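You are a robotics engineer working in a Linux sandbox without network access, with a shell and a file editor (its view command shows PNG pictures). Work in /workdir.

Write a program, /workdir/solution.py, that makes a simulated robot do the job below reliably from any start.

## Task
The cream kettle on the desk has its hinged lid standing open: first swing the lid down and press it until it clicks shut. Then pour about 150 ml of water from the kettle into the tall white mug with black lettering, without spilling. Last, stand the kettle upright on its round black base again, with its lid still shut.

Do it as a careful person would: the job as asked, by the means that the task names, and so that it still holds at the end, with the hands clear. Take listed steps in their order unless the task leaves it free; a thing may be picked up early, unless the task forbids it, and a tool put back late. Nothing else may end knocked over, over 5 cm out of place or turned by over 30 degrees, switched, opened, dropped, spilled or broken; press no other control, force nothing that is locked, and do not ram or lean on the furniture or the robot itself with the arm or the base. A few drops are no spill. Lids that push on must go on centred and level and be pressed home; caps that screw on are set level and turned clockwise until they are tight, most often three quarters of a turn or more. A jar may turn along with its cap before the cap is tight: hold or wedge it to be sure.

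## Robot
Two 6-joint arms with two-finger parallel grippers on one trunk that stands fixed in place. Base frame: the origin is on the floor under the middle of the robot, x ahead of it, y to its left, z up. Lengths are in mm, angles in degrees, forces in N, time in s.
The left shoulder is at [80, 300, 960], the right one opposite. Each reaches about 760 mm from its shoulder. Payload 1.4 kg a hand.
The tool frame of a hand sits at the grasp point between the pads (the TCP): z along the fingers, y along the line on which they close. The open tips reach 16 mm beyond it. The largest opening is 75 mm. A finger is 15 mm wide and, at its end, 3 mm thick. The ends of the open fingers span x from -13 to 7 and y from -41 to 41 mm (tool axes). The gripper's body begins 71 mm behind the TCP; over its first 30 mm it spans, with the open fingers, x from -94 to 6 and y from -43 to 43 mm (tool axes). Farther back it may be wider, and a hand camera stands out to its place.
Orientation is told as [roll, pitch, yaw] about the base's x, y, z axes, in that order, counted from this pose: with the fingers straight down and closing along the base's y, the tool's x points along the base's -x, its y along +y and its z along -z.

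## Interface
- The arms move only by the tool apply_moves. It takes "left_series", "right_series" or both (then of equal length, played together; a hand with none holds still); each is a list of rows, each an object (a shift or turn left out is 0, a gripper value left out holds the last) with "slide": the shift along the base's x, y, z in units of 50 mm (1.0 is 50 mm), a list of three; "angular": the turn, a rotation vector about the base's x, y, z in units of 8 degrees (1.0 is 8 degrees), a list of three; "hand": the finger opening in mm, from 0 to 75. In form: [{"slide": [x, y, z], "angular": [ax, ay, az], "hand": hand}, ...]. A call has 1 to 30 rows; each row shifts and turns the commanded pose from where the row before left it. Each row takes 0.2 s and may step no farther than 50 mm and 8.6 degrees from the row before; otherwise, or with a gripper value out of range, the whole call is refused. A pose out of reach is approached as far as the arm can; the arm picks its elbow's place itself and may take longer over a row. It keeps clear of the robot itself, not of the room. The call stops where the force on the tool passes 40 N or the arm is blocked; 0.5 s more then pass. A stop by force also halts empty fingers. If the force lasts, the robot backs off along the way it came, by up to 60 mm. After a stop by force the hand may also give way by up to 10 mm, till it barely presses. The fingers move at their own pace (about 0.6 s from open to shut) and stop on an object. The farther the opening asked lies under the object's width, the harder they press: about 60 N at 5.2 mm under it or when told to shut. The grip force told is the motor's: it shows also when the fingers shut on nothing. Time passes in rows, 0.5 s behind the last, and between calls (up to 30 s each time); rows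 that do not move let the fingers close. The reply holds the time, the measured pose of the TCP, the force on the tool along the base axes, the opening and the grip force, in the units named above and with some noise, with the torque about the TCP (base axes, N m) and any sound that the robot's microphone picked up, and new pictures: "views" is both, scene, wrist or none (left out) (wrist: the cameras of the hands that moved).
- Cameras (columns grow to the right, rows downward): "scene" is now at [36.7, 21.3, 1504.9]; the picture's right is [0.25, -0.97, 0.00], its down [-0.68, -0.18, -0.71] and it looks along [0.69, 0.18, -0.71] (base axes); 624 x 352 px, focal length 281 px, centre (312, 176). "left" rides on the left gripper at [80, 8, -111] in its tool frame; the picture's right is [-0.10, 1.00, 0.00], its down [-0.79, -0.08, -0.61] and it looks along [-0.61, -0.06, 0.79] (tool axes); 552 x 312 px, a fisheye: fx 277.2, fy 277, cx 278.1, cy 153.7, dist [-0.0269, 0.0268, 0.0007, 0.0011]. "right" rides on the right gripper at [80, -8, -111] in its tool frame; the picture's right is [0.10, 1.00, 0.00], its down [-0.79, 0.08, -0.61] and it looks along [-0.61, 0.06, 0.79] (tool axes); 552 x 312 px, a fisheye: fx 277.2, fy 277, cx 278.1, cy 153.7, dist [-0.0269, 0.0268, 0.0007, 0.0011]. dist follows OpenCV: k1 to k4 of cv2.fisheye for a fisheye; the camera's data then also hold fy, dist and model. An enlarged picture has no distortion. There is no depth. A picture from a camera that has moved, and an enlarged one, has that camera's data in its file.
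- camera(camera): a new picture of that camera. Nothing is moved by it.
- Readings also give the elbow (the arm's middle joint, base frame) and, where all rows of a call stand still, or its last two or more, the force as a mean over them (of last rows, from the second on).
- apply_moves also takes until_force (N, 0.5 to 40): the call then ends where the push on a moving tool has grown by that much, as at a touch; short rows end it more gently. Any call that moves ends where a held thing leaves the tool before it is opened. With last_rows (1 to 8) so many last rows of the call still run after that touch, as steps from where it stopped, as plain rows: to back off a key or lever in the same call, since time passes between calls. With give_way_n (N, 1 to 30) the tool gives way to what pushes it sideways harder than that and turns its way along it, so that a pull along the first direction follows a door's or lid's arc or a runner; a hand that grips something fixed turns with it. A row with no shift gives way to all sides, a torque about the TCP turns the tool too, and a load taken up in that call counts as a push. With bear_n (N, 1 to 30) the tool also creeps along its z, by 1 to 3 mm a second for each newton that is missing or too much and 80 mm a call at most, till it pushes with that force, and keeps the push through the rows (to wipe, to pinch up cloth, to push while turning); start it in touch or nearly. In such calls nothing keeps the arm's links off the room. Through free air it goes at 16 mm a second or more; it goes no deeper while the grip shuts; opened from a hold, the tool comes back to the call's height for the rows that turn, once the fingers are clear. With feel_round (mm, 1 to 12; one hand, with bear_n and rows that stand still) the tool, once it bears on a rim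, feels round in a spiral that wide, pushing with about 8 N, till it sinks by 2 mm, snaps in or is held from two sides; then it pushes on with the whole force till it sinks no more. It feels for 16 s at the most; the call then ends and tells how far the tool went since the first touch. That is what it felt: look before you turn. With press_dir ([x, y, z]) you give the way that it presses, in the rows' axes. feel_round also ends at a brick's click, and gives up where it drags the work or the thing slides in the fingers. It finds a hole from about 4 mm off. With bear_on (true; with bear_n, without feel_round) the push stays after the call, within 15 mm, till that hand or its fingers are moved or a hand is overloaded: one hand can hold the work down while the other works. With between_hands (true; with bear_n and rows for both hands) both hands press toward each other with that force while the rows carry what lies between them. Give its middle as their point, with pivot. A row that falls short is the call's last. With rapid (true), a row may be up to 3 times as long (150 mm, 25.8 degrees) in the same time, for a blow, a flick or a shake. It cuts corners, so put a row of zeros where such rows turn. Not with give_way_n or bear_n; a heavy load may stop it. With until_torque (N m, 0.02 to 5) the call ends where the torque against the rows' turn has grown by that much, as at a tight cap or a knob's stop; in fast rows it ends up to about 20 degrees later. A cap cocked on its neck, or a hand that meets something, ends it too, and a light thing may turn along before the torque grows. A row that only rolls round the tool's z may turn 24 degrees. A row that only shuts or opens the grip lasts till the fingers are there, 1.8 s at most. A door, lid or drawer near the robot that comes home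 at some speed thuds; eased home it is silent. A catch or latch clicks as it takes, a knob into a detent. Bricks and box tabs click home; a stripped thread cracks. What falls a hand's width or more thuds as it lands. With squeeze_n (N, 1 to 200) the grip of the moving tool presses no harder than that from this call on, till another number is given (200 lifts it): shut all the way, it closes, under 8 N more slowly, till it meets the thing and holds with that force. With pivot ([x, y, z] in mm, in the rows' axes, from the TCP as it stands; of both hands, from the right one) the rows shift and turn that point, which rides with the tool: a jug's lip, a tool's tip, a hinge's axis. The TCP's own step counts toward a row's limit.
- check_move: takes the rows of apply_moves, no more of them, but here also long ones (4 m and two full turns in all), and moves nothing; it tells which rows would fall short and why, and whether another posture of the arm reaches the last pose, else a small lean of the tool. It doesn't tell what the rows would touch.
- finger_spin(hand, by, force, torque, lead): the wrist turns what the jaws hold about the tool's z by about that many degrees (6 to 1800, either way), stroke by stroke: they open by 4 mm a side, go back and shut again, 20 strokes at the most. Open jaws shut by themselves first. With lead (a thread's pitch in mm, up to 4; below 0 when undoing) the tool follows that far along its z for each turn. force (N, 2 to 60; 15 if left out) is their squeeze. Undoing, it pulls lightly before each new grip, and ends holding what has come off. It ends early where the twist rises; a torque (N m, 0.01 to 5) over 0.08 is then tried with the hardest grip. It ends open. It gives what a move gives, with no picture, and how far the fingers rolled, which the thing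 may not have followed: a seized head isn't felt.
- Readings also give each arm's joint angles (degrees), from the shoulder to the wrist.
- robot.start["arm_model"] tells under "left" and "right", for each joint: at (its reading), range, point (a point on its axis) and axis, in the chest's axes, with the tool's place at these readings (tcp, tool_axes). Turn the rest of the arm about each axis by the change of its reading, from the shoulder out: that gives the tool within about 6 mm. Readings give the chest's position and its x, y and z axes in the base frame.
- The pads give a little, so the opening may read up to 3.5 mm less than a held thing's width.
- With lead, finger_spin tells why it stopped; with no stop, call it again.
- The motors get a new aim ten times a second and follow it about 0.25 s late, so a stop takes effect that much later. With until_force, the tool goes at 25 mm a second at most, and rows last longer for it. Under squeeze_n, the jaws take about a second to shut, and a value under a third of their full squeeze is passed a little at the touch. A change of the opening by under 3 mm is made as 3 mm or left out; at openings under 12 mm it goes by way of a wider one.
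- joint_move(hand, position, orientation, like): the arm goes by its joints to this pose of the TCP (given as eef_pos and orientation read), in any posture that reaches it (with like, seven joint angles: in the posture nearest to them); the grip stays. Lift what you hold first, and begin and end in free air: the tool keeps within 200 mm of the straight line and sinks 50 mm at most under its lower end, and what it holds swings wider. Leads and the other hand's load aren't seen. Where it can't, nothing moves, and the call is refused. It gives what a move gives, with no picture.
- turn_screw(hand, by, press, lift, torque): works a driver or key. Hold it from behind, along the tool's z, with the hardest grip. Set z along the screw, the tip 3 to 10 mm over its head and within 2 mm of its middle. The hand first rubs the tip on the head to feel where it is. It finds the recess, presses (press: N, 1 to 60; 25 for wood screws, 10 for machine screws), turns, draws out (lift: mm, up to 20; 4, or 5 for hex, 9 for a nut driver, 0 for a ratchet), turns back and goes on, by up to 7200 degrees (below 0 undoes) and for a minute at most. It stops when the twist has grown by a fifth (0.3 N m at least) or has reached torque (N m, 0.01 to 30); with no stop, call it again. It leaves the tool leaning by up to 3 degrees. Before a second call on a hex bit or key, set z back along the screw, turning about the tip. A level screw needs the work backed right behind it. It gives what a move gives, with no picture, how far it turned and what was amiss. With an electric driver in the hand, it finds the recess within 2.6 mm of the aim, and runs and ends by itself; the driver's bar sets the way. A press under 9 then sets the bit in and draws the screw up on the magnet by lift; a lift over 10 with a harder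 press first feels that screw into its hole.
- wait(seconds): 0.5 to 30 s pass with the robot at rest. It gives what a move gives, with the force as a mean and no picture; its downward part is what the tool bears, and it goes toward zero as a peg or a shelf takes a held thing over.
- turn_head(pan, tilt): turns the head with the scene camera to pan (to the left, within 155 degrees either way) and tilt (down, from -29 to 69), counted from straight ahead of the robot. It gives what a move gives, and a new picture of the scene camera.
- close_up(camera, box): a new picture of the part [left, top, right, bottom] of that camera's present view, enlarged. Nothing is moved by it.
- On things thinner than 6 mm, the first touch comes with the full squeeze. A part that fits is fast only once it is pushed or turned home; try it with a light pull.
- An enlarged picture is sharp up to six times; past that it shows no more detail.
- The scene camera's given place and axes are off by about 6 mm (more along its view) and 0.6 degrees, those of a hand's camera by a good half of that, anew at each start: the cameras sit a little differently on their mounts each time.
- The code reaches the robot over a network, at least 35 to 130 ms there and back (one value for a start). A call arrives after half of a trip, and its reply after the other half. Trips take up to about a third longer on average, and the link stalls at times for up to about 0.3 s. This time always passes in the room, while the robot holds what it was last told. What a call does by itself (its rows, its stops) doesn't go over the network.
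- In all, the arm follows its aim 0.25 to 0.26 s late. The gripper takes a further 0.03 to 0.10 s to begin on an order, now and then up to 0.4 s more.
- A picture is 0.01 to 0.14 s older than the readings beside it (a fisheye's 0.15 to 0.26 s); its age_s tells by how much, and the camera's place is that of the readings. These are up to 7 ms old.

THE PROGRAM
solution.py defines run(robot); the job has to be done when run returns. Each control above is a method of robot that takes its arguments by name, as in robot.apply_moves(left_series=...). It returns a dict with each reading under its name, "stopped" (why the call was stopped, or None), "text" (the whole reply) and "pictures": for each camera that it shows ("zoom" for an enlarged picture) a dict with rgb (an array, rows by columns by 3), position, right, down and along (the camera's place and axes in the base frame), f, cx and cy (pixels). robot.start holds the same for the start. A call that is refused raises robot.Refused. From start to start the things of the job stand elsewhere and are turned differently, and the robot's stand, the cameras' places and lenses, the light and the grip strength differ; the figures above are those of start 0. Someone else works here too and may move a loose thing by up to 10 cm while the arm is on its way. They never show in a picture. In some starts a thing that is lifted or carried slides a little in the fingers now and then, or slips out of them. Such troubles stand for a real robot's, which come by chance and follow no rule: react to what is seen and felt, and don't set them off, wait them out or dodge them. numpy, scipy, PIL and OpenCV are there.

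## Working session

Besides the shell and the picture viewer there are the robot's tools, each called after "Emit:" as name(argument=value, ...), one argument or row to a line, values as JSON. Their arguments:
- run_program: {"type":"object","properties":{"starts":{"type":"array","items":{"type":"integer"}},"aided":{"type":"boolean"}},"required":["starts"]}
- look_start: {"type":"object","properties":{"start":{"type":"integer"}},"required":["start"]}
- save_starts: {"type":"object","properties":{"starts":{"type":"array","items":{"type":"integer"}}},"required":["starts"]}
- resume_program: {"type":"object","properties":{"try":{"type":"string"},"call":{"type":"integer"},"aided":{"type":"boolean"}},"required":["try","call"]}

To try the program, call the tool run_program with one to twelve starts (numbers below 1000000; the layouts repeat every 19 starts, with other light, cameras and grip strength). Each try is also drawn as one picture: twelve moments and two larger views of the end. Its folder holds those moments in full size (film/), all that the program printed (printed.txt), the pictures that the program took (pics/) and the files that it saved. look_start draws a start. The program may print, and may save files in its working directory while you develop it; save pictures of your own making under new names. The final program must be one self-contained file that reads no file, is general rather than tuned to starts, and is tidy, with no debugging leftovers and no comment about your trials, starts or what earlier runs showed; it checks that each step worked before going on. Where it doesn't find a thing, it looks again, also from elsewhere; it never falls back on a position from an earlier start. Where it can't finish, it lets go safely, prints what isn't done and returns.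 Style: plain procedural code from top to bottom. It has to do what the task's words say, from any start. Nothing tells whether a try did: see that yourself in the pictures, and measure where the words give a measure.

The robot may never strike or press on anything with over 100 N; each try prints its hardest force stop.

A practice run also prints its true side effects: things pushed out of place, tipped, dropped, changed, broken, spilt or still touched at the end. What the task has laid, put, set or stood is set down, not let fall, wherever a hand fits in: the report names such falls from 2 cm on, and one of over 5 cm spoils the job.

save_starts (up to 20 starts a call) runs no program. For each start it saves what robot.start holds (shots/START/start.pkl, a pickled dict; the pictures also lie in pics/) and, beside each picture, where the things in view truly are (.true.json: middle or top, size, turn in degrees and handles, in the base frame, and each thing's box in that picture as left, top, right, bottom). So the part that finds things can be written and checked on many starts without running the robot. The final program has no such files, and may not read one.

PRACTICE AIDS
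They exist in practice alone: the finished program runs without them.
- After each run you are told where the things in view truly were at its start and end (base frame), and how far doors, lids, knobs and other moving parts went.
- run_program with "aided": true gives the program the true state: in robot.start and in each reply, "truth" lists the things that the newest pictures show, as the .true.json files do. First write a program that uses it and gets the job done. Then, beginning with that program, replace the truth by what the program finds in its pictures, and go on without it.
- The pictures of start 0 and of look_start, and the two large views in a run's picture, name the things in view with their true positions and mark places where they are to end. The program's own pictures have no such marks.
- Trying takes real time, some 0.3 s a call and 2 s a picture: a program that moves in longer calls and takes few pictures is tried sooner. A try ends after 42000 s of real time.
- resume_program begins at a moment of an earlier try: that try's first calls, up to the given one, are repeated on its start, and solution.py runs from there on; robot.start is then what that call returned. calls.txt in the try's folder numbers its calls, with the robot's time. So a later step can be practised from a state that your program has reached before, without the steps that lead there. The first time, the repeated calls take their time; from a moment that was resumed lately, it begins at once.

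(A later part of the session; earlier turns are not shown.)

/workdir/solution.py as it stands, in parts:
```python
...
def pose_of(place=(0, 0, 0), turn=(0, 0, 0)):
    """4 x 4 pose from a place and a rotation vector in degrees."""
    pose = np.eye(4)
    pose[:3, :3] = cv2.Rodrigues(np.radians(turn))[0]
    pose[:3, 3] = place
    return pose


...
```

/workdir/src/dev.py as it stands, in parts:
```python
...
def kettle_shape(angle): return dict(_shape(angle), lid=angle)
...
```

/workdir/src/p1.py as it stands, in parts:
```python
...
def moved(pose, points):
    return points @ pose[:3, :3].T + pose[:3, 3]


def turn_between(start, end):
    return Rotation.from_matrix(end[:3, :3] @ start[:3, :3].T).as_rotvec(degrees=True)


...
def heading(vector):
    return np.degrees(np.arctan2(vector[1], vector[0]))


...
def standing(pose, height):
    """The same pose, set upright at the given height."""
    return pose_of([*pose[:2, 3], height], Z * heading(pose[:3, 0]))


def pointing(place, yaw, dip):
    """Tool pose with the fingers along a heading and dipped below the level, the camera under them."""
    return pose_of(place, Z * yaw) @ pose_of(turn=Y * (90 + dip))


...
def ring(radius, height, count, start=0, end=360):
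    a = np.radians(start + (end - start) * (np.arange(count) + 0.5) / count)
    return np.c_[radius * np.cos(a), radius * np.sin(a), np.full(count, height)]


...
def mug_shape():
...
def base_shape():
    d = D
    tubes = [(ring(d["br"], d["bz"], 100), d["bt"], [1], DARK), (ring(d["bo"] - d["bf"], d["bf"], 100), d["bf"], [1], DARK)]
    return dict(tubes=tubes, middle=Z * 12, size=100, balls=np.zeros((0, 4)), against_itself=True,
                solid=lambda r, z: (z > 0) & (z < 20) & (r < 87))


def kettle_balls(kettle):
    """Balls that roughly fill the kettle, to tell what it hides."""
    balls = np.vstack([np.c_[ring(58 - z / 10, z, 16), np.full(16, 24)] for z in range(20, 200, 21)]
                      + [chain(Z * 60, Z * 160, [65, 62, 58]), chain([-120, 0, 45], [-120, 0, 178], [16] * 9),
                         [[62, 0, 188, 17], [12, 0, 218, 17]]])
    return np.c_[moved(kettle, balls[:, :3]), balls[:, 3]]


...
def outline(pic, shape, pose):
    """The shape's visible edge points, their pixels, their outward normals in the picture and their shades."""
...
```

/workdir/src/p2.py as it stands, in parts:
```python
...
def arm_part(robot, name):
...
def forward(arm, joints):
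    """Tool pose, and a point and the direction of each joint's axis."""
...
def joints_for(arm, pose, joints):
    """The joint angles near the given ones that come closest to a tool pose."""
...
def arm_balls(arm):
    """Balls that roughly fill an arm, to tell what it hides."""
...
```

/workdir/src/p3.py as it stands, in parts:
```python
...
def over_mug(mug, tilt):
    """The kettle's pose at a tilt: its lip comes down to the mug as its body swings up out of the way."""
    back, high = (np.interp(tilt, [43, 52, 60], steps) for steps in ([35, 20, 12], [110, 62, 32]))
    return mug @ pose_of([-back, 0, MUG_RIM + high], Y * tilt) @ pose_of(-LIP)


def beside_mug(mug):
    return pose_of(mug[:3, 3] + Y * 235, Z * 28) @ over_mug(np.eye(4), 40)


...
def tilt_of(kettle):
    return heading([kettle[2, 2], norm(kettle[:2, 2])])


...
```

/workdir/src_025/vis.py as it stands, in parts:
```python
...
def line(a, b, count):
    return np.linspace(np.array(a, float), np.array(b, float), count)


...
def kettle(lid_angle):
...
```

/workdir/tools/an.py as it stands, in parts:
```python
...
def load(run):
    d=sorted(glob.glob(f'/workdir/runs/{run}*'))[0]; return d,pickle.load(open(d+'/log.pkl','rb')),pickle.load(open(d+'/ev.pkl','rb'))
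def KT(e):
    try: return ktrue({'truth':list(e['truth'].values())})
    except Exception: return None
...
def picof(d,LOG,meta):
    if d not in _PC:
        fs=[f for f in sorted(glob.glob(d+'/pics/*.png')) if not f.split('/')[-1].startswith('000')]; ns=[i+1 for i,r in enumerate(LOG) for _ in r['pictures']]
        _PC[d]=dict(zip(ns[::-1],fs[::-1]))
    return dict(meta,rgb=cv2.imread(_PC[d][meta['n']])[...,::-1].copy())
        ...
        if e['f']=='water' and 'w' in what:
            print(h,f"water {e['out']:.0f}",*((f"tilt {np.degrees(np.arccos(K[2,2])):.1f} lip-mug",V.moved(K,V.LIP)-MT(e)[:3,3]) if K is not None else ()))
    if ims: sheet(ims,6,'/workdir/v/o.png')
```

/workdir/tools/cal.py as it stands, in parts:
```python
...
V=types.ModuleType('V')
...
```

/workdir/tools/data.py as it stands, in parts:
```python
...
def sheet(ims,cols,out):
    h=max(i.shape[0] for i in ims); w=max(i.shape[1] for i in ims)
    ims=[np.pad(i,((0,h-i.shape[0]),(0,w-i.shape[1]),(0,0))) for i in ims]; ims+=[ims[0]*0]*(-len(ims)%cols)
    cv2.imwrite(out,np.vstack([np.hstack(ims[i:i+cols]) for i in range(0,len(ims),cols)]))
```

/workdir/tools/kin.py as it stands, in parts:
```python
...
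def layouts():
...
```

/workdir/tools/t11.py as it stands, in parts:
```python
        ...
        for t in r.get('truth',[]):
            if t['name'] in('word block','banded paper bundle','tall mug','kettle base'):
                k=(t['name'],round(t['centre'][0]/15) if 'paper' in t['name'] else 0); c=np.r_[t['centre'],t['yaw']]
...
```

View /workdir/runs/028_start18/film.png

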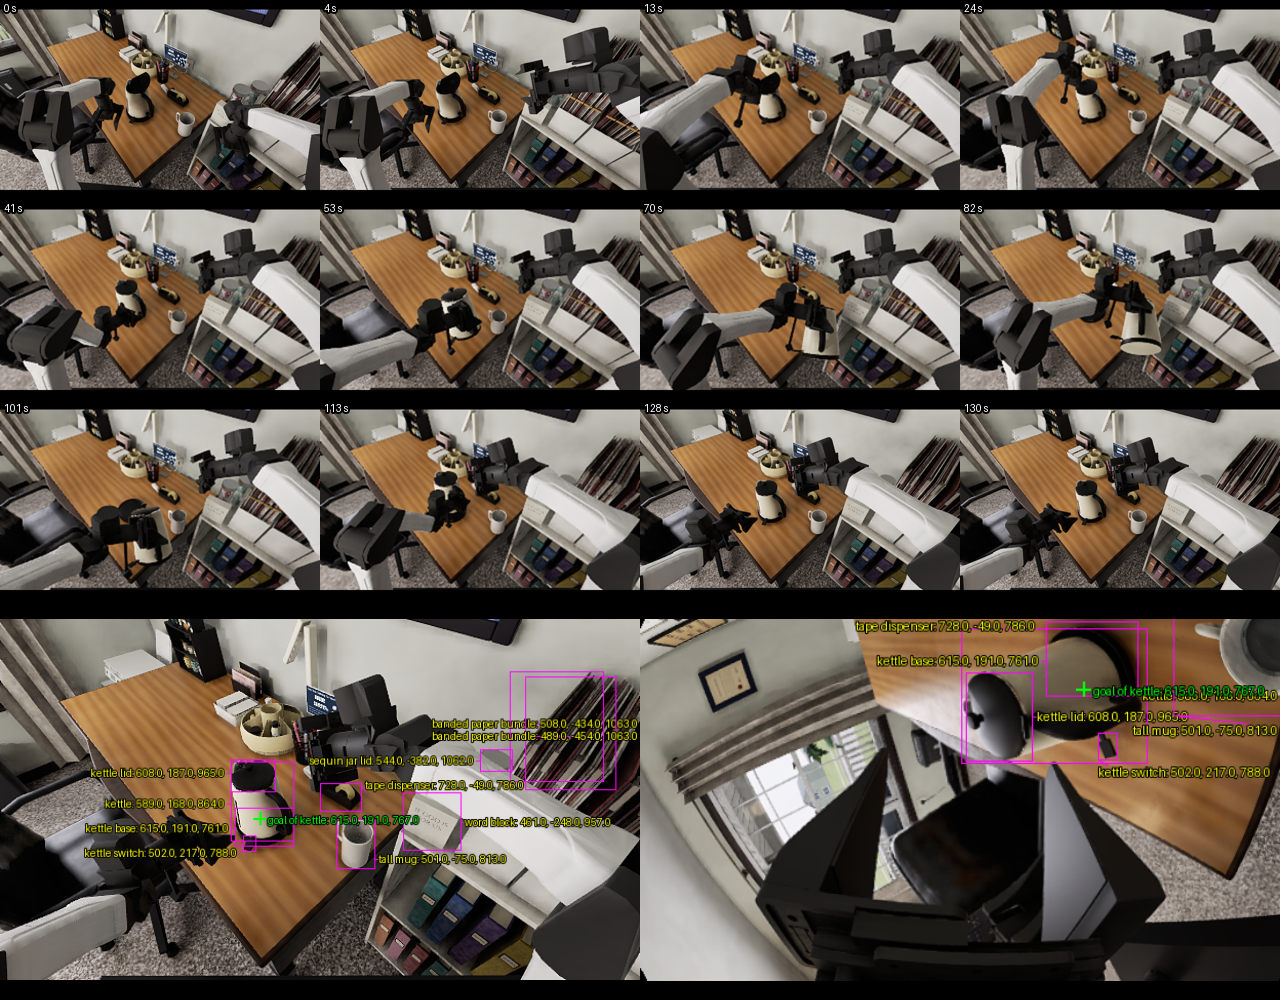

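```bash
cd /workdir/tools && sed -i "s/if t\['name'\] in('word block'/if 'centre' in t and t['name'] in('word block'/" t11.py && python3 t11.py 028_start1 028_start5 028_start12 028_start18; python3 - <<'EOF'
from an import *
ims=[]
for run,ns in (('028_start1',(103,170)),('028_start5',(None,None)),):
    d,LOG,EV=load(run); F=[e for e in EV if e['f']=='find' and e['kind']=='kettle' and e['pic']['f']<280 and e['pic'].get('model')=='fisheye']
    if ns[0] is None: ns=[F[3]['n'],F[-6]['n'],F[-5]['n'],F[-1]['n']]
    for e in F:
        if e['n'] in ns: ims.append(picof(d,LOG,e['pic'])['rgb'][...,::-1].copy())
sheet(ims,3,'/workdir/v/o.png')
EOF
```

```text
028_start1 kettle base moved between 220 221 [-1.  2.  0.  1.]
028_start1 kettle base moved between 224 225 [ 1.  0.  0. -2.]
028_start1 kettle base moved between 257 258 [ 0.  0. -1.  2.]
028_start1 commanded gaps [(-27, 120), (-15, 125), (-6, 107), (7, 204), (8, 65), (8, 128), (9, 131), (9, 133)] right start [ 307.3 -299.   884.6] [  0.3   7.9   0.  118.3  53.4  90.   -0.3]
  water [(84, 45), (85, 69), (84, 90), (84, 85), (87, 120), (76, 134), (84, 136), (86, 157), (74, 153)] load [10.0, np.float64(9.7), np.float64(10.3), np.float64(10.6), np.float64(10.8), np.float64(10.9), np.float64(11.1), np.float64(11.2), np.float64(11.0)] press -12
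028_start5 commanded gaps [(57, 122), (61, 113), (61, 116), (62, 119), (67, 110), (72, 107), (77, 104), (78, 101)] right start [ 300.2 -246.2  884.3] [ 10.9   7.6   0.  118.7  53.4  90.3  10.9]
  water [(83, 51), (84, 81), (86, 120), (73, 142)] load [10.0, np.float64(10.1), np.float64(10.8), np.float64(11.4), np.float64(11.9), np.float64(12.1), np.float64(12.1), np.float64(12.5), np.float64(12.4)] press -6
028_start12 word block moved between 61 62 [ 1. -3.  1. -3.]
028_start12 commanded gaps [(-5, 62), (12, 67), (16, 132), (16, 140), (22, 126), (22, 129), (23, 61), (23, 123)] right start [ 297.2 -247.   885. ] [ 11.    7.6   0.  118.7  54.1  90.5  11. ]
  water [(82, 55), (81, 67), (81, 81), (82, 90), (82, 90), (82, 120), (83, 132), (83, 130), (84, 165), (73, 151)] load [10.0, np.float64(9.8), np.float64(10.3), np.float64(10.6), np.float64(11.0), np.float64(11.5), np.float64(11.4), np.float64(11.7), np.float64(11.9)] press 0.0
028_start18 commanded gaps [(39, 160), (50, 159), (51, 133), (55, 142), (55, 161), (56, 118), (56, 139), (59, 127)] right start [ 299.3 -244.3  884.1] [ 10.9   7.7   0.  118.8  53.4  89.6  10.9]
  water [(83, 47), (83, 67), (83, 96), (83, 106), (84, 122), (75, 134), (82, 136), (85, 149), (73, 157)] load [10.0, np.float64(9.7), np.float64(10.7), np.float64(11.0), np.float64(11.3), np.float64(11.2), np.float64(11.7), np.float64(11.6), np.float64(11.8)] press -18
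```

View /workdir/v/o.png

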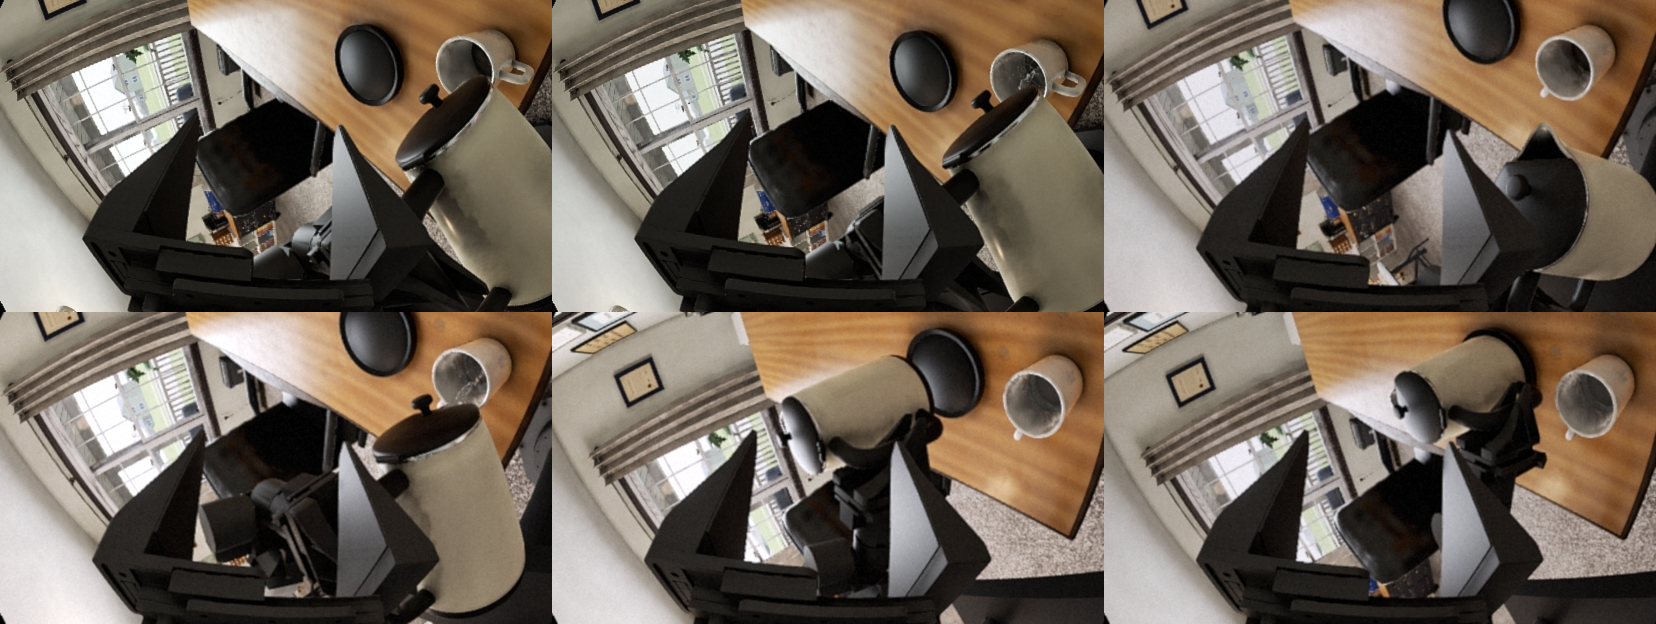

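```bash
cd /workdir/tools && cat > t12.py <<'EOF'
from an import *
class R: pass
gap=lambda A,B:(norm(A[:,None,:3]-B[:,:3],axis=2)-A[:,3:]-B[:,3]).min()
def armat(arm,q):
    a=dict(arm,joints=np.array(q)[V.TURNING]); a['read']=V.forward(a,a['joints'])[0]; return a
for run,lo,hi in (('028_start1',96,108),('028_start1',150,200),('028_start12',140,158)):
    d,LOG,EV=load(run); st=int(d.split('start')[-1]); rb=R(); rb.start=pickle.load(open(f'../shots/{st%19}/start.pkl','rb')); L,Rt=V.arm_part(rb,'left'),V.arm_part(rb,'right')
    grip=[e['grip'] for e in EV if e['f']=='move' and e['grip'] is not None][0]; o=[]
    for i,r in enumerate(LOG):
        if r['call']=='joint_move' and lo<=i+1<=hi:
            if r['kw']['hand']=='left': q=r['kw']['like']
            elif 'q' not in dir(): continue
            l=armat(L,q); l['opening']=20; B=V.arm_balls(armat(Rt,r['right_joint angles'])); la=armat(L,r['left_joint angles'])
            o.append((i+1,r['kw']['hand'][0],round(gap(V.arm_balls(l),B)),round(gap(V.kettle_balls(l['read']@inv(grip)),B)),round(gap(V.arm_balls(la),B)),round(gap(V.kettle_balls(la['read']@inv(grip)),B))))
    print(run,o)
EOF
python3 t12.py
```

```text
028_start1 [(96, 'l', 25, -29, 46, 51), (99, 'l', 21, -30, 46, 49), (102, 'l', 17, -28, 38, 45), (105, 'l', 39, -22, 81, 91), (106, 'l', 15, -32, 69, 73), (107, 'l', -6, -46, 59, 66), (108, 'l', 30, -9, 87, 91)]
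028_start1 [(151, 'l', 26, -23, 63, 65), (154, 'l', 27, -22, 61, 62), (157, 'l', 27, -23, 56, 60), (160, 'l', 29, -19, 48, 59), (163, 'l', 27, -19, 43, 60), (166, 'l', 25, -19, 38, 60), (169, 'l', 22, -6, 35, 63), (172, 'l', 18, 1, 35, 67), (175, 'l', 18, 6, 40, 70), (178, 'l', 21, 8, 47, 76), (181, 'l', 23, 11, 49, 78), (184, 'l', 15, -9, 19, 55), (187, 'l', 9, -6, 19, 57), (190, 'l', 34, -7, 65, 73), (193, 'l', 16, -12, 10, 41), (196, 'l', 15, 11, 33, 66), (199, 'l', 42, 9, 80, 86)]
028_start12 [(140, 'l', 16, -34, 61, 62), (141, 'l', 60, 10, 96, 92), (142, 'l', 104, 53, 129, 125), (143, 'l', 148, 98, 170, 167), (144, 'l', 177, 143, 204, 212), (145, 'r', 25, 10, 78, 61), (149, 'r', 42, 26, 95, 76), (153, 'l', 28, 35, 93, 85), (154, 'l', 49, 67, 103, 111), (155, 'l', 78, 95, 118, 131), (156, 'l', 113, 130, 140, 153)]
```

```bash
cd /workdir/tools && python3 - <<'EOF'
from an import *
from scipy.spatial.transform import Rotation
class R: pass
d,LOG,EV=load('028_start1'); rb=R(); rb.start=pickle.load(open('../shots/1/start.pkl','rb')); L=V.arm_part(rb,'left')
q1=np.array(LOG[101]['kw']['like'])[V.TURNING]; dq=np.array([-.6,1.1,-2.1,.5,-.7,2.7]); C=[]
for s in (1,2,3,4,5):
    q=q1+dq*s; T=V.forward(L,q)[0]; C.append(dict(hand='left',position=T[:3,3].round(1).tolist(),orientation=Rotation.from_matrix((T@V.pose_of(turn=V.Y*180))[:3,:3]).as_euler('xyz',degrees=True).round(2).tolist(),like=np.insert(q,2,0).round(1).tolist()))
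print(C[0],LOG[101]['kw'])
open('../solution.py','w').write(f'''
import numpy as np
C={C}
def run(robot):
    def go(c,tag):
        try: r=robot.joint_move(**c); print(tag,'ok',r['left_joint angles'],r['stopped']); return True
        except robot.Refused as e: print(tag,'refused',e); return False
    for i,c in enumerate(C[:4]):
        if go(c,i) or go(c,'again'): continue
        r=robot.apply_moves(right_series=[dict(hand=0)]*4); print('shut right',r['left_joint angles'],r['stopped'])
        if go(c,'right shut'): continue
        r=robot.joint_move(hand='right',position=(np.array(r['right_eef_pos'])+[0,-20,50]).tolist(),orientation=r['right_orientation'],like=r['right_joint angles'])
        go(c,'right raised')
''')
EOF
```

```text
{'hand': 'left', 'position': [433.1, -227.0, 1200.9], 'orientation': [-105.52, -19.56, 11.47], 'like': [42.1, 46.9, 0.0, 54.8, -30.9, 49.9, 82.4]} {'hand': 'left', 'position': [428.2233025341337, -229.51123028592826, 1197.3699672179175], 'orientation': [-105.50265356054959, -21.687860564898735, 12.199023785335065], 'like': [42.72381466055573, 45.82847857169831, 0.0, 56.87055123376994, -31.442213085405566, 50.61353975526425, 79.72226309342473]}
```

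Emit:
resume_program(
  try="028_start1",
  call=104,
)

```text
start 1: the program crashed; ended at 78 s after 5 calls; force stops 0; side effects: kettle tipped; kettle is still touched; picture: runs/029_start1/film.png
truly, at the start (base frame, mm): kettle lid middle [613.0, 47.0, 1022.0], turned to 81.7 degrees (shut 0.0, open 82.0); kettle middle [628.0, 63.0, 864.0], turned -135.0 degrees; tall mug middle [574.0, -197.0, 813.0], turned -119.0 degrees; word block middle [488.0, -354.0, 957.0], turned -135.0 degrees; kettle switch middle [543.0, 114.0, 788.0], turned to 0.0 degrees (shut 0.0, open 14.0); sequin jar middle [552.0, -403.0, 983.0], turned -135.0 degrees; sealed sequin tube middle [552.0, -403.0, 976.0], turned -135.0 degrees; sequin jar lid middle [552.0, -403.0, 1062.0], turned -135.0 degrees; sequin jar middle [580.0, -488.0, 983.0], turned -135.0 degrees; sealed sequin tube middle [580.0, -488.0, 976.0], turned -135.0 degrees; kettle base middle [651.0, 85.0, 761.0], turned -135.0 degrees; paper holder middle [513.0, -569.0, 1025.0], turned -135.0 degrees; sequin jar lid middle [580.0, -488.0, 1062.0], turned -135.0 degrees; banded paper bundle middle [542.0, -539.0, 1063.0], turned -135.0 degrees; banded paper bundle middle [522.0, -559.0, 1063.0], turned -135.0 degrees; desk top right drawer middle [601.0, 90.0, 636.0], slid to 0.0 (shut 0.0, open 330.0)
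truly, at the end (base frame, mm): kettle lid middle [555.0, -190.0, 984.0], turned to -0.0 degrees (shut 0.0, open 82.0); kettle middle [454.0, -220.0, 986.0], turned -168.0 degrees; tall mug middle [574.0, -197.0, 813.0], turned -119.0 degrees; kettle base top [651.0, 85.0, 767.0], turned -15.0 degrees; kettle switch middle [350.0, -151.0, 987.0], turned to -0.0 degrees (shut 0.0, open 14.0); word block middle [488.0, -354.0, 957.0], turned -135.0 degrees; sequin jar lid middle [552.0, -403.0, 1062.0], turned -135.0 degrees; sealed sequin tube middle [552.0, -403.0, 976.0], turned -135.0 degrees; sequin jar middle [552.0, -403.0, 983.0], turned -135.0 degrees; sequin jar lid middle [580.0, -488.0, 1062.0], turned -135.0 degrees; sealed sequin tube middle [580.0, -488.0, 976.0], turned -135.0 degrees; sequin jar middle [580.0, -488.0, 983.0], turned -135.0 degrees; banded paper bundle middle [542.0, -539.0, 1063.0], turned -135.0 degrees; banded paper bundle middle [522.0, -559.0, 1063.0], turned -135.0 degrees; banded paper bundle middle [502.0, -578.0, 1063.0], turned -135.0 degrees; banded paper bundle middle [482.0, -598.0, 1063.0], turned -135.0 degrees
truly, parts that move: kettle lid turns from 0 (shut) to 82 (open) degrees: 81.7 at the start, -0 to 81.7 on the way, -0 at the end; kettle switch turns from 0 (shut) to 14 (open) degrees: 0 at the start, 0 to 0 on the way, -0 at the end; desk top right drawer slides from 0 (shut) to 330 (open) mm: 0 at the start, 0 to 0 on the way, 0 at the end
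0 refused it found no way there; nothing moved
again refused it found no way there; nothing moved
shut right [43.0, 49.7, 0.0, 61.4, -21.4, 51.4, 75.8] None
right shut refused it found no way there; nothing moved
Traceback (most recent call last):
  File "solution.py", line 12, in run
    r=robot.joint_move(hand='right',position=(np.array(r['right_eef_pos'])+[0,-20,50]).tolist(),orientation=r['right_orientation'],like=r['right_joint angles'])
Refused: it found no way there; nothing moved
```

```bash
cd /workdir/tools && python3 - <<'EOF'
from an import *
from scipy.spatial.transform import Rotation
class R: pass
d,LOG,EV=load('028_start1'); rb=R(); rb.start=pickle.load(open('../shots/1/start.pkl','rb')); L=V.arm_part(rb,'left'); Rt=V.arm_part(rb,'right')
def cmd(a,q):
    T=V.forward(a,q)[0]; return dict(hand=a['name'],position=T[:3,3].round(1).tolist(),orientation=Rotation.from_matrix((T@V.pose_of(turn=V.Y*180))[:3,:3]).as_euler('xyz',degrees=True).round(2).tolist(),like=np.insert(q,2,0).round(1).tolist())
q1=np.array(LOG[101]['kw']['like'])[V.TURNING]; dq=np.array([-.6,1.1,-2.1,.5,-.7,2.7]); C=[cmd(L,q1+dq*s) for s in (1,2,3,4,5,6)]
qr=np.array([r for r in LOG[:104] if r['call']=='joint_move' and r['kw']['hand']=='right'][-1]['kw']['like'])[V.TURNING]; print(qr)
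RC=[cmd(Rt,qr+np.array([0,-1.5,0,0,0,0])*s) for s in range(1,12)]
open('../solution.py','w').write(f'''
import numpy as np
C={C}
RC={RC}
def run(robot):
    def go(c,tag):
        try: r=robot.joint_move(**c); print(tag,'ok',r[c['hand']+'_joint angles'],r['stopped']); return True
        except robot.Refused as e: print(tag,'refused'); return False
    for k,v in (('left',[0.1,0.05,0.1]),('left',[1,0.5,1]),('right',[0,-0.4,1]),('right',[-0.6,0,-0.5])):
        print(k,v,robot.check_move(**{{k+'_series':[dict(slide=v)]}})['text'][:330])
    i=0
    for j,rc in enumerate(RC):
        go(rc,f'R{{j}}')
        while i<len(C) and go(C[i],f'L{{i}}'): i+=1
        if i==len(C): break
''')
EOF
```

```text
[   1.6   29.9   46.3   60.3   48.9 -113. ]
```

Emit:
resume_program(
  try="028_start1",
  call=104,
)

```text
start 1: the program ran to its end; ended at 85 s after 29 calls; force stops 0; side effects: kettle tipped; kettle is still touched; picture: runs/030_start1/film.png
truly, at the start (base frame, mm): kettle lid middle [613.0, 47.0, 1022.0], turned to 81.7 degrees (shut 0.0, open 82.0); kettle middle [628.0, 63.0, 864.0], turned -135.0 degrees; tall mug middle [574.0, -197.0, 813.0], turned -119.0 degrees; word block middle [488.0, -354.0, 957.0], turned -135.0 degrees; kettle switch middle [543.0, 114.0, 788.0], turned to 0.0 degrees (shut 0.0, open 14.0); sequin jar middle [552.0, -403.0, 983.0], turned -135.0 degrees; sealed sequin tube middle [552.0, -403.0, 976.0], turned -135.0 degrees; sequin jar lid middle [552.0, -403.0, 1062.0], turned -135.0 degrees; sequin jar middle [580.0, -488.0, 983.0], turned -135.0 degrees; sealed sequin tube middle [580.0, -488.0, 976.0], turned -135.0 degrees; kettle base middle [651.0, 85.0, 761.0], turned -135.0 degrees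; paper holder middle [513.0, -569.0, 1025.0], turned -135.0 degrees; sequin jar lid middle [580.0, -488.0, 1062.0], turned -135.0 degrees; banded paper bundle middle [542.0, -539.0, 1063.0], turned -135.0 degrees; banded paper bundle middle [522.0, -559.0, 1063.0], turned -135.0 degrees; desk top right drawer middle [601.0, 90.0, 636.0], slid to 0.0 (shut 0.0, open 330.0)
truly, at the end (base frame, mm): kettle lid middle [569.0, -191.0, 997.0], turned to -0.0 degrees (shut 0.0, open 82.0); kettle middle [470.0, -216.0, 1019.0], turned 144.0 degrees; tall mug middle [574.0, -197.0, 813.0], turned -119.0 degrees; kettle base top [651.0, 85.0, 767.0], turned -15.0 degrees; kettle switch middle [369.0, -142.0, 1033.0], turned to -0.0 degrees (shut 0.0, open 14.0); sequin jar lid middle [552.0, -403.0, 1062.0], turned -135.0 degrees; word block middle [488.0, -354.0, 957.0], turned -135.0 degrees; sealed sequin tube middle [552.0, -403.0, 976.0], turned -135.0 degrees; sequin jar middle [552.0, -403.0, 983.0], turned -135.0 degrees; sequin jar lid middle [580.0, -488.0, 1062.0], turned -135.0 degrees; sealed sequin tube middle [580.0, -488.0, 976.0], turned -135.0 degrees; sequin jar middle [580.0, -488.0, 983.0], turned -135.0 degrees; banded paper bundle middle [542.0, -539.0, 1063.0], turned -135.0 degrees; banded paper bundle middle [522.0, -559.0, 1063.0], turned -135.0 degrees; banded paper bundle middle [502.0, -578.0, 1063.0], turned -135.0 degrees; banded paper bundle middle [482.0, -598.0, 1063.0], turned -135.0 degrees
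truly, parts that move: kettle lid turns from 0 (shut) to 82 (open) degrees: 81.7 at the start, -0 to 81.7 on the way, -0 at the end; kettle switch turns from 0 (shut) to 14 (open) degrees: 0 at the start, 0 to 0 on the way, -0 at the end; desk top right drawer slides from 0 (shut) to 330 (open) mm: 0 at the start, 0 to 0 on the way, 0 at the end
left [0.1, 0.05, 0.1] every row is in reach
left [1, 0.5, 1] left hand would fall short: row 1 (row 1: the arm is stretched; short by 8.0 mm and 0.0 degrees; no clear posture reaches the last pose from here; it does with the tool turned by [-12.0, 6.0, 27.0] degrees about the base axes)
right [0, -0.4, 1] right hand would fall short: row 1 (row 1: the arm can't take that pose from this posture; short by 24.0 mm and 0.0 degrees; no clear posture reaches the last pose from here; it does with the tool turned by [11.0, -10.0, -3.0] degrees about the base axes)
right [-0.6, 0, -0.5] every row is in reach
R0 refused
L0 refused
R1 refused
L0 refused
R2 refused
L0 refused
R3 refused
L0 refused
R4 refused
L0 refused
R5 refused
L0 refused
R6 refused
L0 refused
R7 refused
L0 refused
R8 ok [1.6, 16.1, 0.0, 46.0, 60.4, 49.4, -112.9] None
L0 ok [42.3, 50.9, 0.0, 59.3, -21.1, 50.5, 78.3] None
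L1 ok [41.8, 52.2, 0.0, 56.7, -20.7, 49.6, 80.8] None
L2 ok [41.2, 53.0, 0.0, 55.0, -20.6, 49.0, 83.2] None
L3 ok [40.5, 54.3, 0.0, 52.5, -20.5, 47.7, 85.9] None
L4 refused
R9 ok [1.6, 15.9, 0.0, 45.8, 60.9, 49.3, -113.1] None
L4 ok [39.9, 55.0, 0.0, 50.3, -20.4, 47.0, 88.3] None
L5 ok [39.3, 56.4, 0.0, 47.8, -20.2, 46.0, 91.0] None
```

```bash
cd /workdir/tools && cat > geo.py <<'EOF'
from cal import *
from kin import layouts
from numpy.linalg import norm,inv
class R: pass
T={}
for c in('scene','right'):
    for t in json.load(open(f'../shots/0/pics/000_{c}.true.json'))['things']: T[t['name']+str(t['centre'][:1])]=t
gap=lambda A,B:(norm(A[:,None,:3]-B[:,:3],axis=2)-A[:,3:]-B[:,3]).min()
def box(t,d,st):
    g=np.array(np.meshgrid(*[np.linspace(-1,1,int(x/st)+2) for x in t['size']])).reshape(3,-1).T; g=g[abs(g).max(1)>.999]
    return V.moved(V.pose_of(t['centre']+d,V.Z*t['yaw']),g*t['size']/2)
LAY=[]
for i,(K,M,y) in enumerate(layouts()):
    s=pickle.load(open(f'../shots/{i}/start.pkl','rb')); rb=R(); rb.start=s; d=np.r_[K,766]-[615,120,766]
    sh=np.vstack([box(t,d,20 if 'word' in n else 40) for n,t in T.items() if 'size' in t and t.get('foot_top_z',[0])[0]>=899 and 'tube' not in n]); sh=np.c_[sh,0*sh[:,0]]
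    Mp=V.pose_of([*M,750]); mugb=np.vstack([np.c_[V.moved(Mp,V.ring(35,z,16)),np.full(16,5)] for z in (20,60,90,120)]+[[*V.moved(Mp,V.ring(r,105,1,y,y)[0]),10] for r in (50,70)])
    LAY.append(dict(i=i,K=V.pose_of([*K,766],[0,0,45]),M=Mp,sh=sh,mugb=mugb,L=V.arm_part(rb,'left'),R=V.arm_part(rb,'right')))
def at(arm,q,o=None):
    a=dict(arm,joints=q); a['read']=V.forward(a,q)[0]
    if o is not None: a['opening']=o
    return a
def loaded(L,kettle,grip,q0,load=13):
    q=V.joints_for(L,kettle@grip,q0); tool,P,A=V.forward(L,q); t=norm(kettle[:2,2])
    qc=q+load*np.degrees(np.cross(A,V.moved(kettle,np.array([10*t,0,80+15*t]))-P)[:,2]/1000/V.STIFFNESS)
    return q,qc,norm(tool[:3,3]-(kettle@grip)[:3,3])+3*norm(V.turn_between(tool,kettle@grip))
def margin(L,q): return np.minimum(q-L['limits'][0],L['limits'][1]-q)
EOF
cat > t13.py <<'EOF'
from geo import *
for z,dip in ((105,12),(108,8),(112,4),(116,0),(124,-4),(108,4),(110,0)):
    g=V.pointing([-126,-26,z],-90,dip); seat=[];el=[];j4=[];mh=[];dk=[]
    for l in LAY:
        L=l['L']; q0=np.array([0,30,120,-50,100,0.])
        m=[]
        for h in (0,95):
            q,qc,e=loaded(L,V.pose_of(V.Z*h)@l['K'],g,q0); m+=[margin(L,q),margin(L,qc)]
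            if h==0: B=V.arm_balls(at(L,q,44)); mh.append(gap(B,l['mugb'])); dk.append((B[:,2]-B[:,3]).min()-750)
        q=V.joints_for(L,l['K']@V.pose_of([0,75,10])@g,q0); m.append(margin(L,q))
        seat.append(np.min(m,0)); mug=V.pose_of(l['M'][:3,3],V.Z*-5)
        el.append(loaded(L,V.over_mug(mug,88),g,V.POURING)[1][2]); j4.append(min(margin(L,x)[4] for x in loaded(L,V.over_mug(mug,43),g,V.POURING)[:2]))
    print(z,dip,'seat margins',np.min(seat,0).round(),'elbow88',np.sort(el)[:4].round(),'j4',np.sort(j4)[:3].round(),'mug',np.sort(mh)[:3].round(),'desk',round(min(dk)))
# parking
def path(Rt,qs,l):
    best=1e9
    for a,b in zip(qs,qs[1:]):
        for s in np.linspace(0,1,2+int(abs(a-b).max()/4))[1:]:
            B=V.arm_balls(at(Rt,a+(b-a)*s)); best=min(best,gap(B,l['sh']),gap(B,l['mugb']))
    return round(best)
for d in ([0,0,0],[0,0,100],[-30,0,100],[-40,30,80],[-30,40,100],[-20,40,120],[-40,60,120],[-30,60,160]):
    o=[]
    for l in LAY:
        if l['i'] not in (16,18,5,2,12): continue
        Rt=l['R']; q1=V.joints_for(Rt,V.pose_of(d)@Rt['read'],Rt['joints']); q2=np.where([0,1,1,1,0,0],V.RAISED,q1)
        o.append((l['i'],path(Rt,[Rt['joints'],q1],l),path(Rt,[q1,q2],l),path(Rt,[q2,V.RAISED],l),round(q1[3])))
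    print(d,o)
EOF
python3 t13.py
```

```text
105 12 seat margins [146.  69.  29.  11.  54. 102.] elbow88 [ 7.  7.  7. 47.] j4 [23. 23. 24.] mug [11. 17. 31.] desk 33
108 8 seat margins [146.  68.  28.   3.  53. 104.] elbow88 [ 7.  7. 18. 53.] j4 [26. 26. 26.] mug [12. 17. 32.] desk 26
112 4 seat margins [146.  66.  27.  -5.  52. 106.] elbow88 [11. 18. 24. 57.] j4 [29. 29. 29.] mug [13. 17. 33.] desk 22
116 0 seat margins [146.  65.  26. -13.  51. 109.] elbow88 [23. 31. 35. 62.] j4 [32. 32. 32.] mug [14. 18. 34.] desk 17
124 -4 seat margins [146.  63.  25. -19.  51. 110.] elbow88 [30. 36. 39. 64.] j4 [35. 35. 35.] mug [19. 21. 38.] desk 15
108 4 seat margins [146.  66.  27.  -6.  52. 106.] elbow88 [11. 24. 29. 59.] j4 [29. 29. 29.] mug [12. 15. 31.] desk 18
110 0 seat margins [146.  64.  26. -14.  51. 109.] elbow88 [31. 37. 40. 64.] j4 [32. 32. 33.] mug [12. 14. 31.] desk 11
[0, 0, 0] [(2, 41, 38, 76, 53), (5, 41, 35, 75, 53), (12, 42, 36, 66, 54), (16, 2, -10, 30, 74), (18, -3, -8, 17, 53)]
[0, 0, 100] [(2, 47, 67, 76, 76), (5, 42, 74, 75, 76), (12, 47, 60, 66, 77), (16, 2, 16, 30, 88), (18, 1, 12, 17, 76)]
[-30, 0, 100] [(2, 50, 72, 76, 76), (5, 47, 82, 77, 76), (12, 51, 73, 67, 77), (16, -8, -2, 31, 88), (18, 7, 24, 17, 76)]
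[-40, 30, 80] [(2, 57, 102, 107, 71), (5, 54, 105, 83, 72), (12, 58, 104, 69, 72), (16, -5, -9, 36, 85), (18, 11, 57, 20, 72)]
[-30, 40, 100] [(2, 55, 112, 116, 76), (5, 51, 120, 84, 76), (12, 55, 111, 69, 77), (16, 9, 37, 37, 88), (18, 8, 63, 20, 76)]
[-20, 40, 120] [(2, 53, 110, 115, 80), (5, 49, 122, 83, 81), (12, 52, 107, 69, 82), (16, 7, 59, 36, 88), (18, 5, 59, 20, 81)]
[-40, 60, 120] [(2, 57, 137, 125, 80), (5, 53, 145, 86, 81), (12, 56, 135, 70, 82), (16, 8, 88, 40, 88), (18, 8, 87, 21, 81)]
[-30, 60, 160] [(2, 53, 135, 125, 88), (5, 48, 147, 86, 88), (12, 51, 130, 70, 88), (16, 9, 87, 39, 85), (18, 3, 82, 21, 88)]
```

```bash
cd /workdir/tools && cat > t14.py <<'EOF'
from geo import *
import sys
s0=pickle.load(open('../shots/0/start.pkl','rb')); p0={k:v for k,v in s0['pictures']['right'].items()}; R0=LAY[0]['R']['read']
def cam(arm):
    c=arm['read']@inv(R0); return dict(p0,**{a:c[:3,:3]@p0[a] for a in('right','down','along')},position=V.moved(c,np.array(p0['position'])),blockers=V.arm_balls(arm))
KS,MS,BS=V.kettle_shape(0),V.mug_shape(),V.base_shape()
def vis(pic,shape,pose,extra):
    n=len(V.outline(dict(pic,blockers=NB),shape,pose)[0]); px=V.outline(dict(pic,blockers=np.vstack([pic['blockers'],extra])),shape,pose)[1]
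    return ((px>12)&(px<[540,300])).all(1).sum()/n
for l in LAY:
    L=l['L']; l['mug']=mug=V.pose_of(l['M'][:3,3],V.Z*-5)
    for dip in (12,8,4,0):
        g=V.pointing([-126,-26,116-dip],-90,dip)
        if loaded(L,V.over_mug(mug,88),g,V.POURING)[1][2]>25: break
    def st(k,q0):
        q,qc,e=loaded(L,k,g,q0); a=at(L,qc,20); return dict(k=k,q=q,qc=qc,cmd=np.vstack([V.arm_balls(a),V.kettle_balls(a['read']@inv(g))]),act=V.arm_balls(at(L,q,20)))
    l['pour']=[st(k,V.POURING) for k in [V.beside_mug(mug)]+[V.over_mug(mug,t) for t in (43,57,75,88)]]
    l['seat']=[st(V.pose_of(V.Z*h)@l['K'],np.array([0,30,120,-50,100,0.])) for h in (95,0)]; l['dip']=dip
    if __name__=='__main__' and dip<12: print(l['i'],dip,'j3 margin',[round(margin(L,s['qc'])[3]) for s in l['seat']])
def aim(l,place,base):
    Rt=l['R']; tool=V.forward(Rt,base)[0]; tool[:3,3]+=place-V.moved(tool,V.RIGHT_EYE); return at(Rt,V.joints_for(Rt,tool,base),0)
def mugview(x,ids):
    o=[]
    for l in (LAY[i] for i in ids):
        a=aim(l,l['M'][:3,3]+x[:3],x[3:]); pic=cam(a); B=pic['blockers']; e=pic['position']-l['M'][:3,3]
        o.append([min(gap(s['cmd'],B) for s in l['pour']),gap(B,l['sh']),100*min(vis(pic,KS,s['k'],s['act']) for s in l['pour'][2:]),100*vis(pic,MS,l['M'],NB),V.heading([norm(e[:2]),e[2]-30]),V.heading(e),norm(e)])
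    return np.array(o)
def baseview(x,ids):
    o=[]
    for l in (LAY[i] for i in ids):
        b=V.standing(l['K'],750); a=aim(l,b[:3,3]+x[:3],x[3:]); pic=cam(a); B=pic['blockers']; e=pic['position']-b[:3,3]; h=l['seat'][0]
        o.append([min(gap(s['cmd'],B) for s in l['seat']),gap(B,l['sh']),100*min(vis(pic,KS,s['k'],s['act']) for s in l['seat']),100*vis(pic,BS,b,np.vstack([h['act'],V.kettle_balls(h['k'])])),V.heading([norm(e[:2]),e[2]]),V.heading(e),norm(e)])
    return np.array(o)
def cost(o,kind):
    lo,hi=o.min(0),o.max(0); p=lambda v:max(v,0)
    if kind=='mug': return p(50-lo[0])+p(45-lo[1])+(100-lo[2])*.7+(100-lo[3])*2+5*p(64-lo[4])+5*p(hi[4]-73)+p(-85-lo[5])+p(hi[5]+45)+.1*p(hi[6]-520)
    return p(50-lo[0])+p(45-lo[1])+(100-lo[2])+(100-lo[3])+2*p(38-lo[4])+.1*p(hi[6]-560)
if __name__=='__main__':
    kind=sys.argv[1]; f=mugview if kind=='mug' else baseview; ids=(1,12,5,18,16,10)
    x=np.r_[35,-158,457,V.WATCHING] if kind=='mug' else np.r_[-120,-330,440,V.WATCHING+[15,0,0,0,0,0]]
    o=f(x,ids); c=cost(o,kind); print(x,o.min(0),o.max(0),c); rng=np.random.default_rng(0); import time; t0=time.time()
    while time.time()-t0<240:
        y=x+rng.normal(size=9)*np.r_[20,20,20,5,0,0,7,7,7]*rng.choice([.3,1]); o=f(y,ids); cy=cost(o,kind)
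        if cy<c: x,c=y,cy
    x=x.round(); o=f(x,range(19)); print(x,o.min(0),o.max(0),c)
EOF
(OMP_NUM_THREADS=1 python3 t14.py mug > /tmp/a.txt &  OMP_NUM_THREADS=1 python3 t14.py base > /tmp/b.txt; wait); cat /tmp/a.txt; tail -2 /tmp/b.txt
```

```text
1 0 j3 margin [19, 3]
12 0 j3 margin [15, -2]
13 0 j3 margin [15, -2]
[  35. -158.  457.    6.   16.   66.   52.   52. -109.] [-34.9  40.7  64.9 100.   69.2 -77.4 485.1] [-17.2 131.5  64.9 100.   69.2 -77.4 485.1] 113.86390297546603
[  24. -226.  546.   -5.   16.   66.   43.   40. -114.] [ 53.6  43.5  82.7 100.   65.8 -86.8 579.7] [ 77.7 118.2  85.2 100.   66.2 -83.9 591.7] 20.33464588092045
[-120. -330.  440.   21.   16.   66.   52.   52. -109.] [  92.9  120.1   20.4   12.9   51.2 -109.9  562.5] [  96.4  121.6   21.2   12.9   51.4 -109.9  563.1] 166.98727659501395
[-107. -355.  342.    1.   16.   66.   30.   42. -107.] [  90.8   44.6   89.5   80.9   42.7 -106.7  504.7] [ 101.4   44.6   91.1   80.9   42.7 -106.7  504.8] 30.04594046715448
```

```bash
cd /workdir/tools && cat > w.py <<'EOF'
from an import *
rows=[]
for run in sys.argv[1:]:
    d,LOG,EV=load(run); W=[e for e in EV if e['f']=='water']; a=[]; o=[]
    st=lambda t:(lambda s:np.ma.median(s,axis=1).filled(0)*(s.count(axis=1)>8))(sum(t[i:i-12]-t[i+7:len(t)+i-5] for i in range(6))/6)
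    for e in W[:1]+W[-12:]:
        t=e['tint'].astype(float); s=st(t)
        f=lambda m,o,g:np.where(np.ma.getmaskarray(m),0,np.clip(o+g*m.filled(0),1,255))[::-1][70:].astype(np.uint8)
        im=np.hstack([f(t-np.ma.median(t[110:]),80,800),np.full((130,20),255,np.uint8)]); im=cv2.resize(im,None,fx=1.8,fy=1.5); im=np.dstack([im]*3)
        cv2.polylines(im,[np.c_[78+s[:124]*200,(130-6-np.arange(124))*1.5].astype(np.int32)],False,(255,0,0))
        y=int((130-2*(e['out']/V.ML_PER_MM+V.MUG_FLOOR))*1.5); cv2.line(im,(60,y),(76,y),(0,0,255),1); cv2.putText(im,f"{e['out']:.0f}",(2,14),0,.5,(0,255,255))
        if KT(e) is not None: cv2.putText(im,f"{V.tilt_of(KT(e)):.1f}",(2,28),0,.4,(0,255,0))
        a.append(im)
    rows.append(np.hstack(a))
sheet(rows,1,'/workdir/v/o.png')
EOF
python3 w.py 028_start1 028_start5 028_start12 028_start18; for s in 5 12 18; do python3 an.py 028_start$s w | awk '{printf "%s:%s(%s,%s,%s) ",$7,$5,$9,$10,$11 $12}' | tr -d '[]' | cut -c1-700; echo; done
```

```text
56.5:0(-15.8,2.1,174.4) 58.4:0(-13.4,1.7,167.9) 61.5:0(-14.5,4.5,159.7) 62.3:0(-10.7,0.2,165.) 65.9:0(-16.6,3.7,158.3) 67.1:0(-12.6,2.7,160.1) 68.2:0(-11.7,0.4,164.5) 70.6:0(-12.5,2.,162.5) 73.1:0(-14.2,2.6,160.1) 74.4:0(-10.6,2.1,163.) 76.8:0(-13.7,3.1,160.8) 78.4:0(-12.3,2.5,162.5) 81.1:0(-14.7,2.,161.3) 82.6:51(-13.9,-0.4,163.9) 83.6:81(-17.7,3.7,157.5) 82.0:0(-11.1,-1.9,166.9) 85.8:120(-18.2,5.1,156.9) 73.2:142(-11.5,0.8,151.8) 

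56.5:0(-19.7,-14.4,190.7) 58.3:0(-19.4,-11.8,185.1) 61.2:0(-17.,-13.7,179.1) 62.6:0(-15.7,-13.2,176.5) 64.7:0(-15.,-11.8,171.6) 66.5:0(-13.,-7.3,166.1) 69.0:0(-12.7,-6.2,160.7) 71.0:0(-11.5,-1.2,155.3) 74.7:0(,-4.4,21.7134.9) 76.5:0(,-1.5,19.8130.5) 77.8:0(-12.1,3.8,141.3) 79.0:0(-14.6,-8.,162.8) 81.5:55(-18.2,-6.3,161.2) 80.9:67(-12.4,-2.,162.5) 81.2:81(-13.9,-1.2,156.) 81.9:90(-16.,0.2,152.9) 82.1:90(-13.7,-3.3,168.6) 82.2:120(-12.9,-3.2,171.9) 83.5:132(-16.7,-0.7,160.3) 83.3:130(-15.7,-1.6,158.5) 84.0:165(-12.8,-1.4,161.4) 72.8:151(-11.1,10.6,136.2) 

57.2:0(-13.2,2.4,170.5) 58.4:0(-12.6,-1.6,171.3) 61.4:0(-11.2,3.2,161.) 62.6:0(-11.8,-3.5,163.6) 65.7:0(-13.1,1.5,159.5) 66.5:0(-11.6,1.,162.8) 69.6:0(-13.2,1.2,160.6) 70.6:0(,-9.9,-2.4163.7) 73.9:0(-14.1,-0.1,160.4) 75.4:0(-13.1,-0.5,160.7) 76.2:0(,-8.1,-4.1165.3) 79.3:0(-12.2,-0.9,160.) 81.8:0(-14.6,-1.1,161.2) 82.5:47(-10.4,-3.4,163.7) 83.4:67(-14.2,-1.7,160.6) 83.5:96(-13.9,-1.6,159.7) 83.1:106(-11.7,-2.4,160.8) 84.2:0(-16.1,0.2,155.5) 84.1:122(-12.3,-5.8,167.6) 75.0:134(-12.7,7.3,143.5) 81.7:136(-12.,-6.1,179.2) 85.0:149(-15.2,0.2,156.2) 73.2:157(-11.1,7.,144.7) 
```

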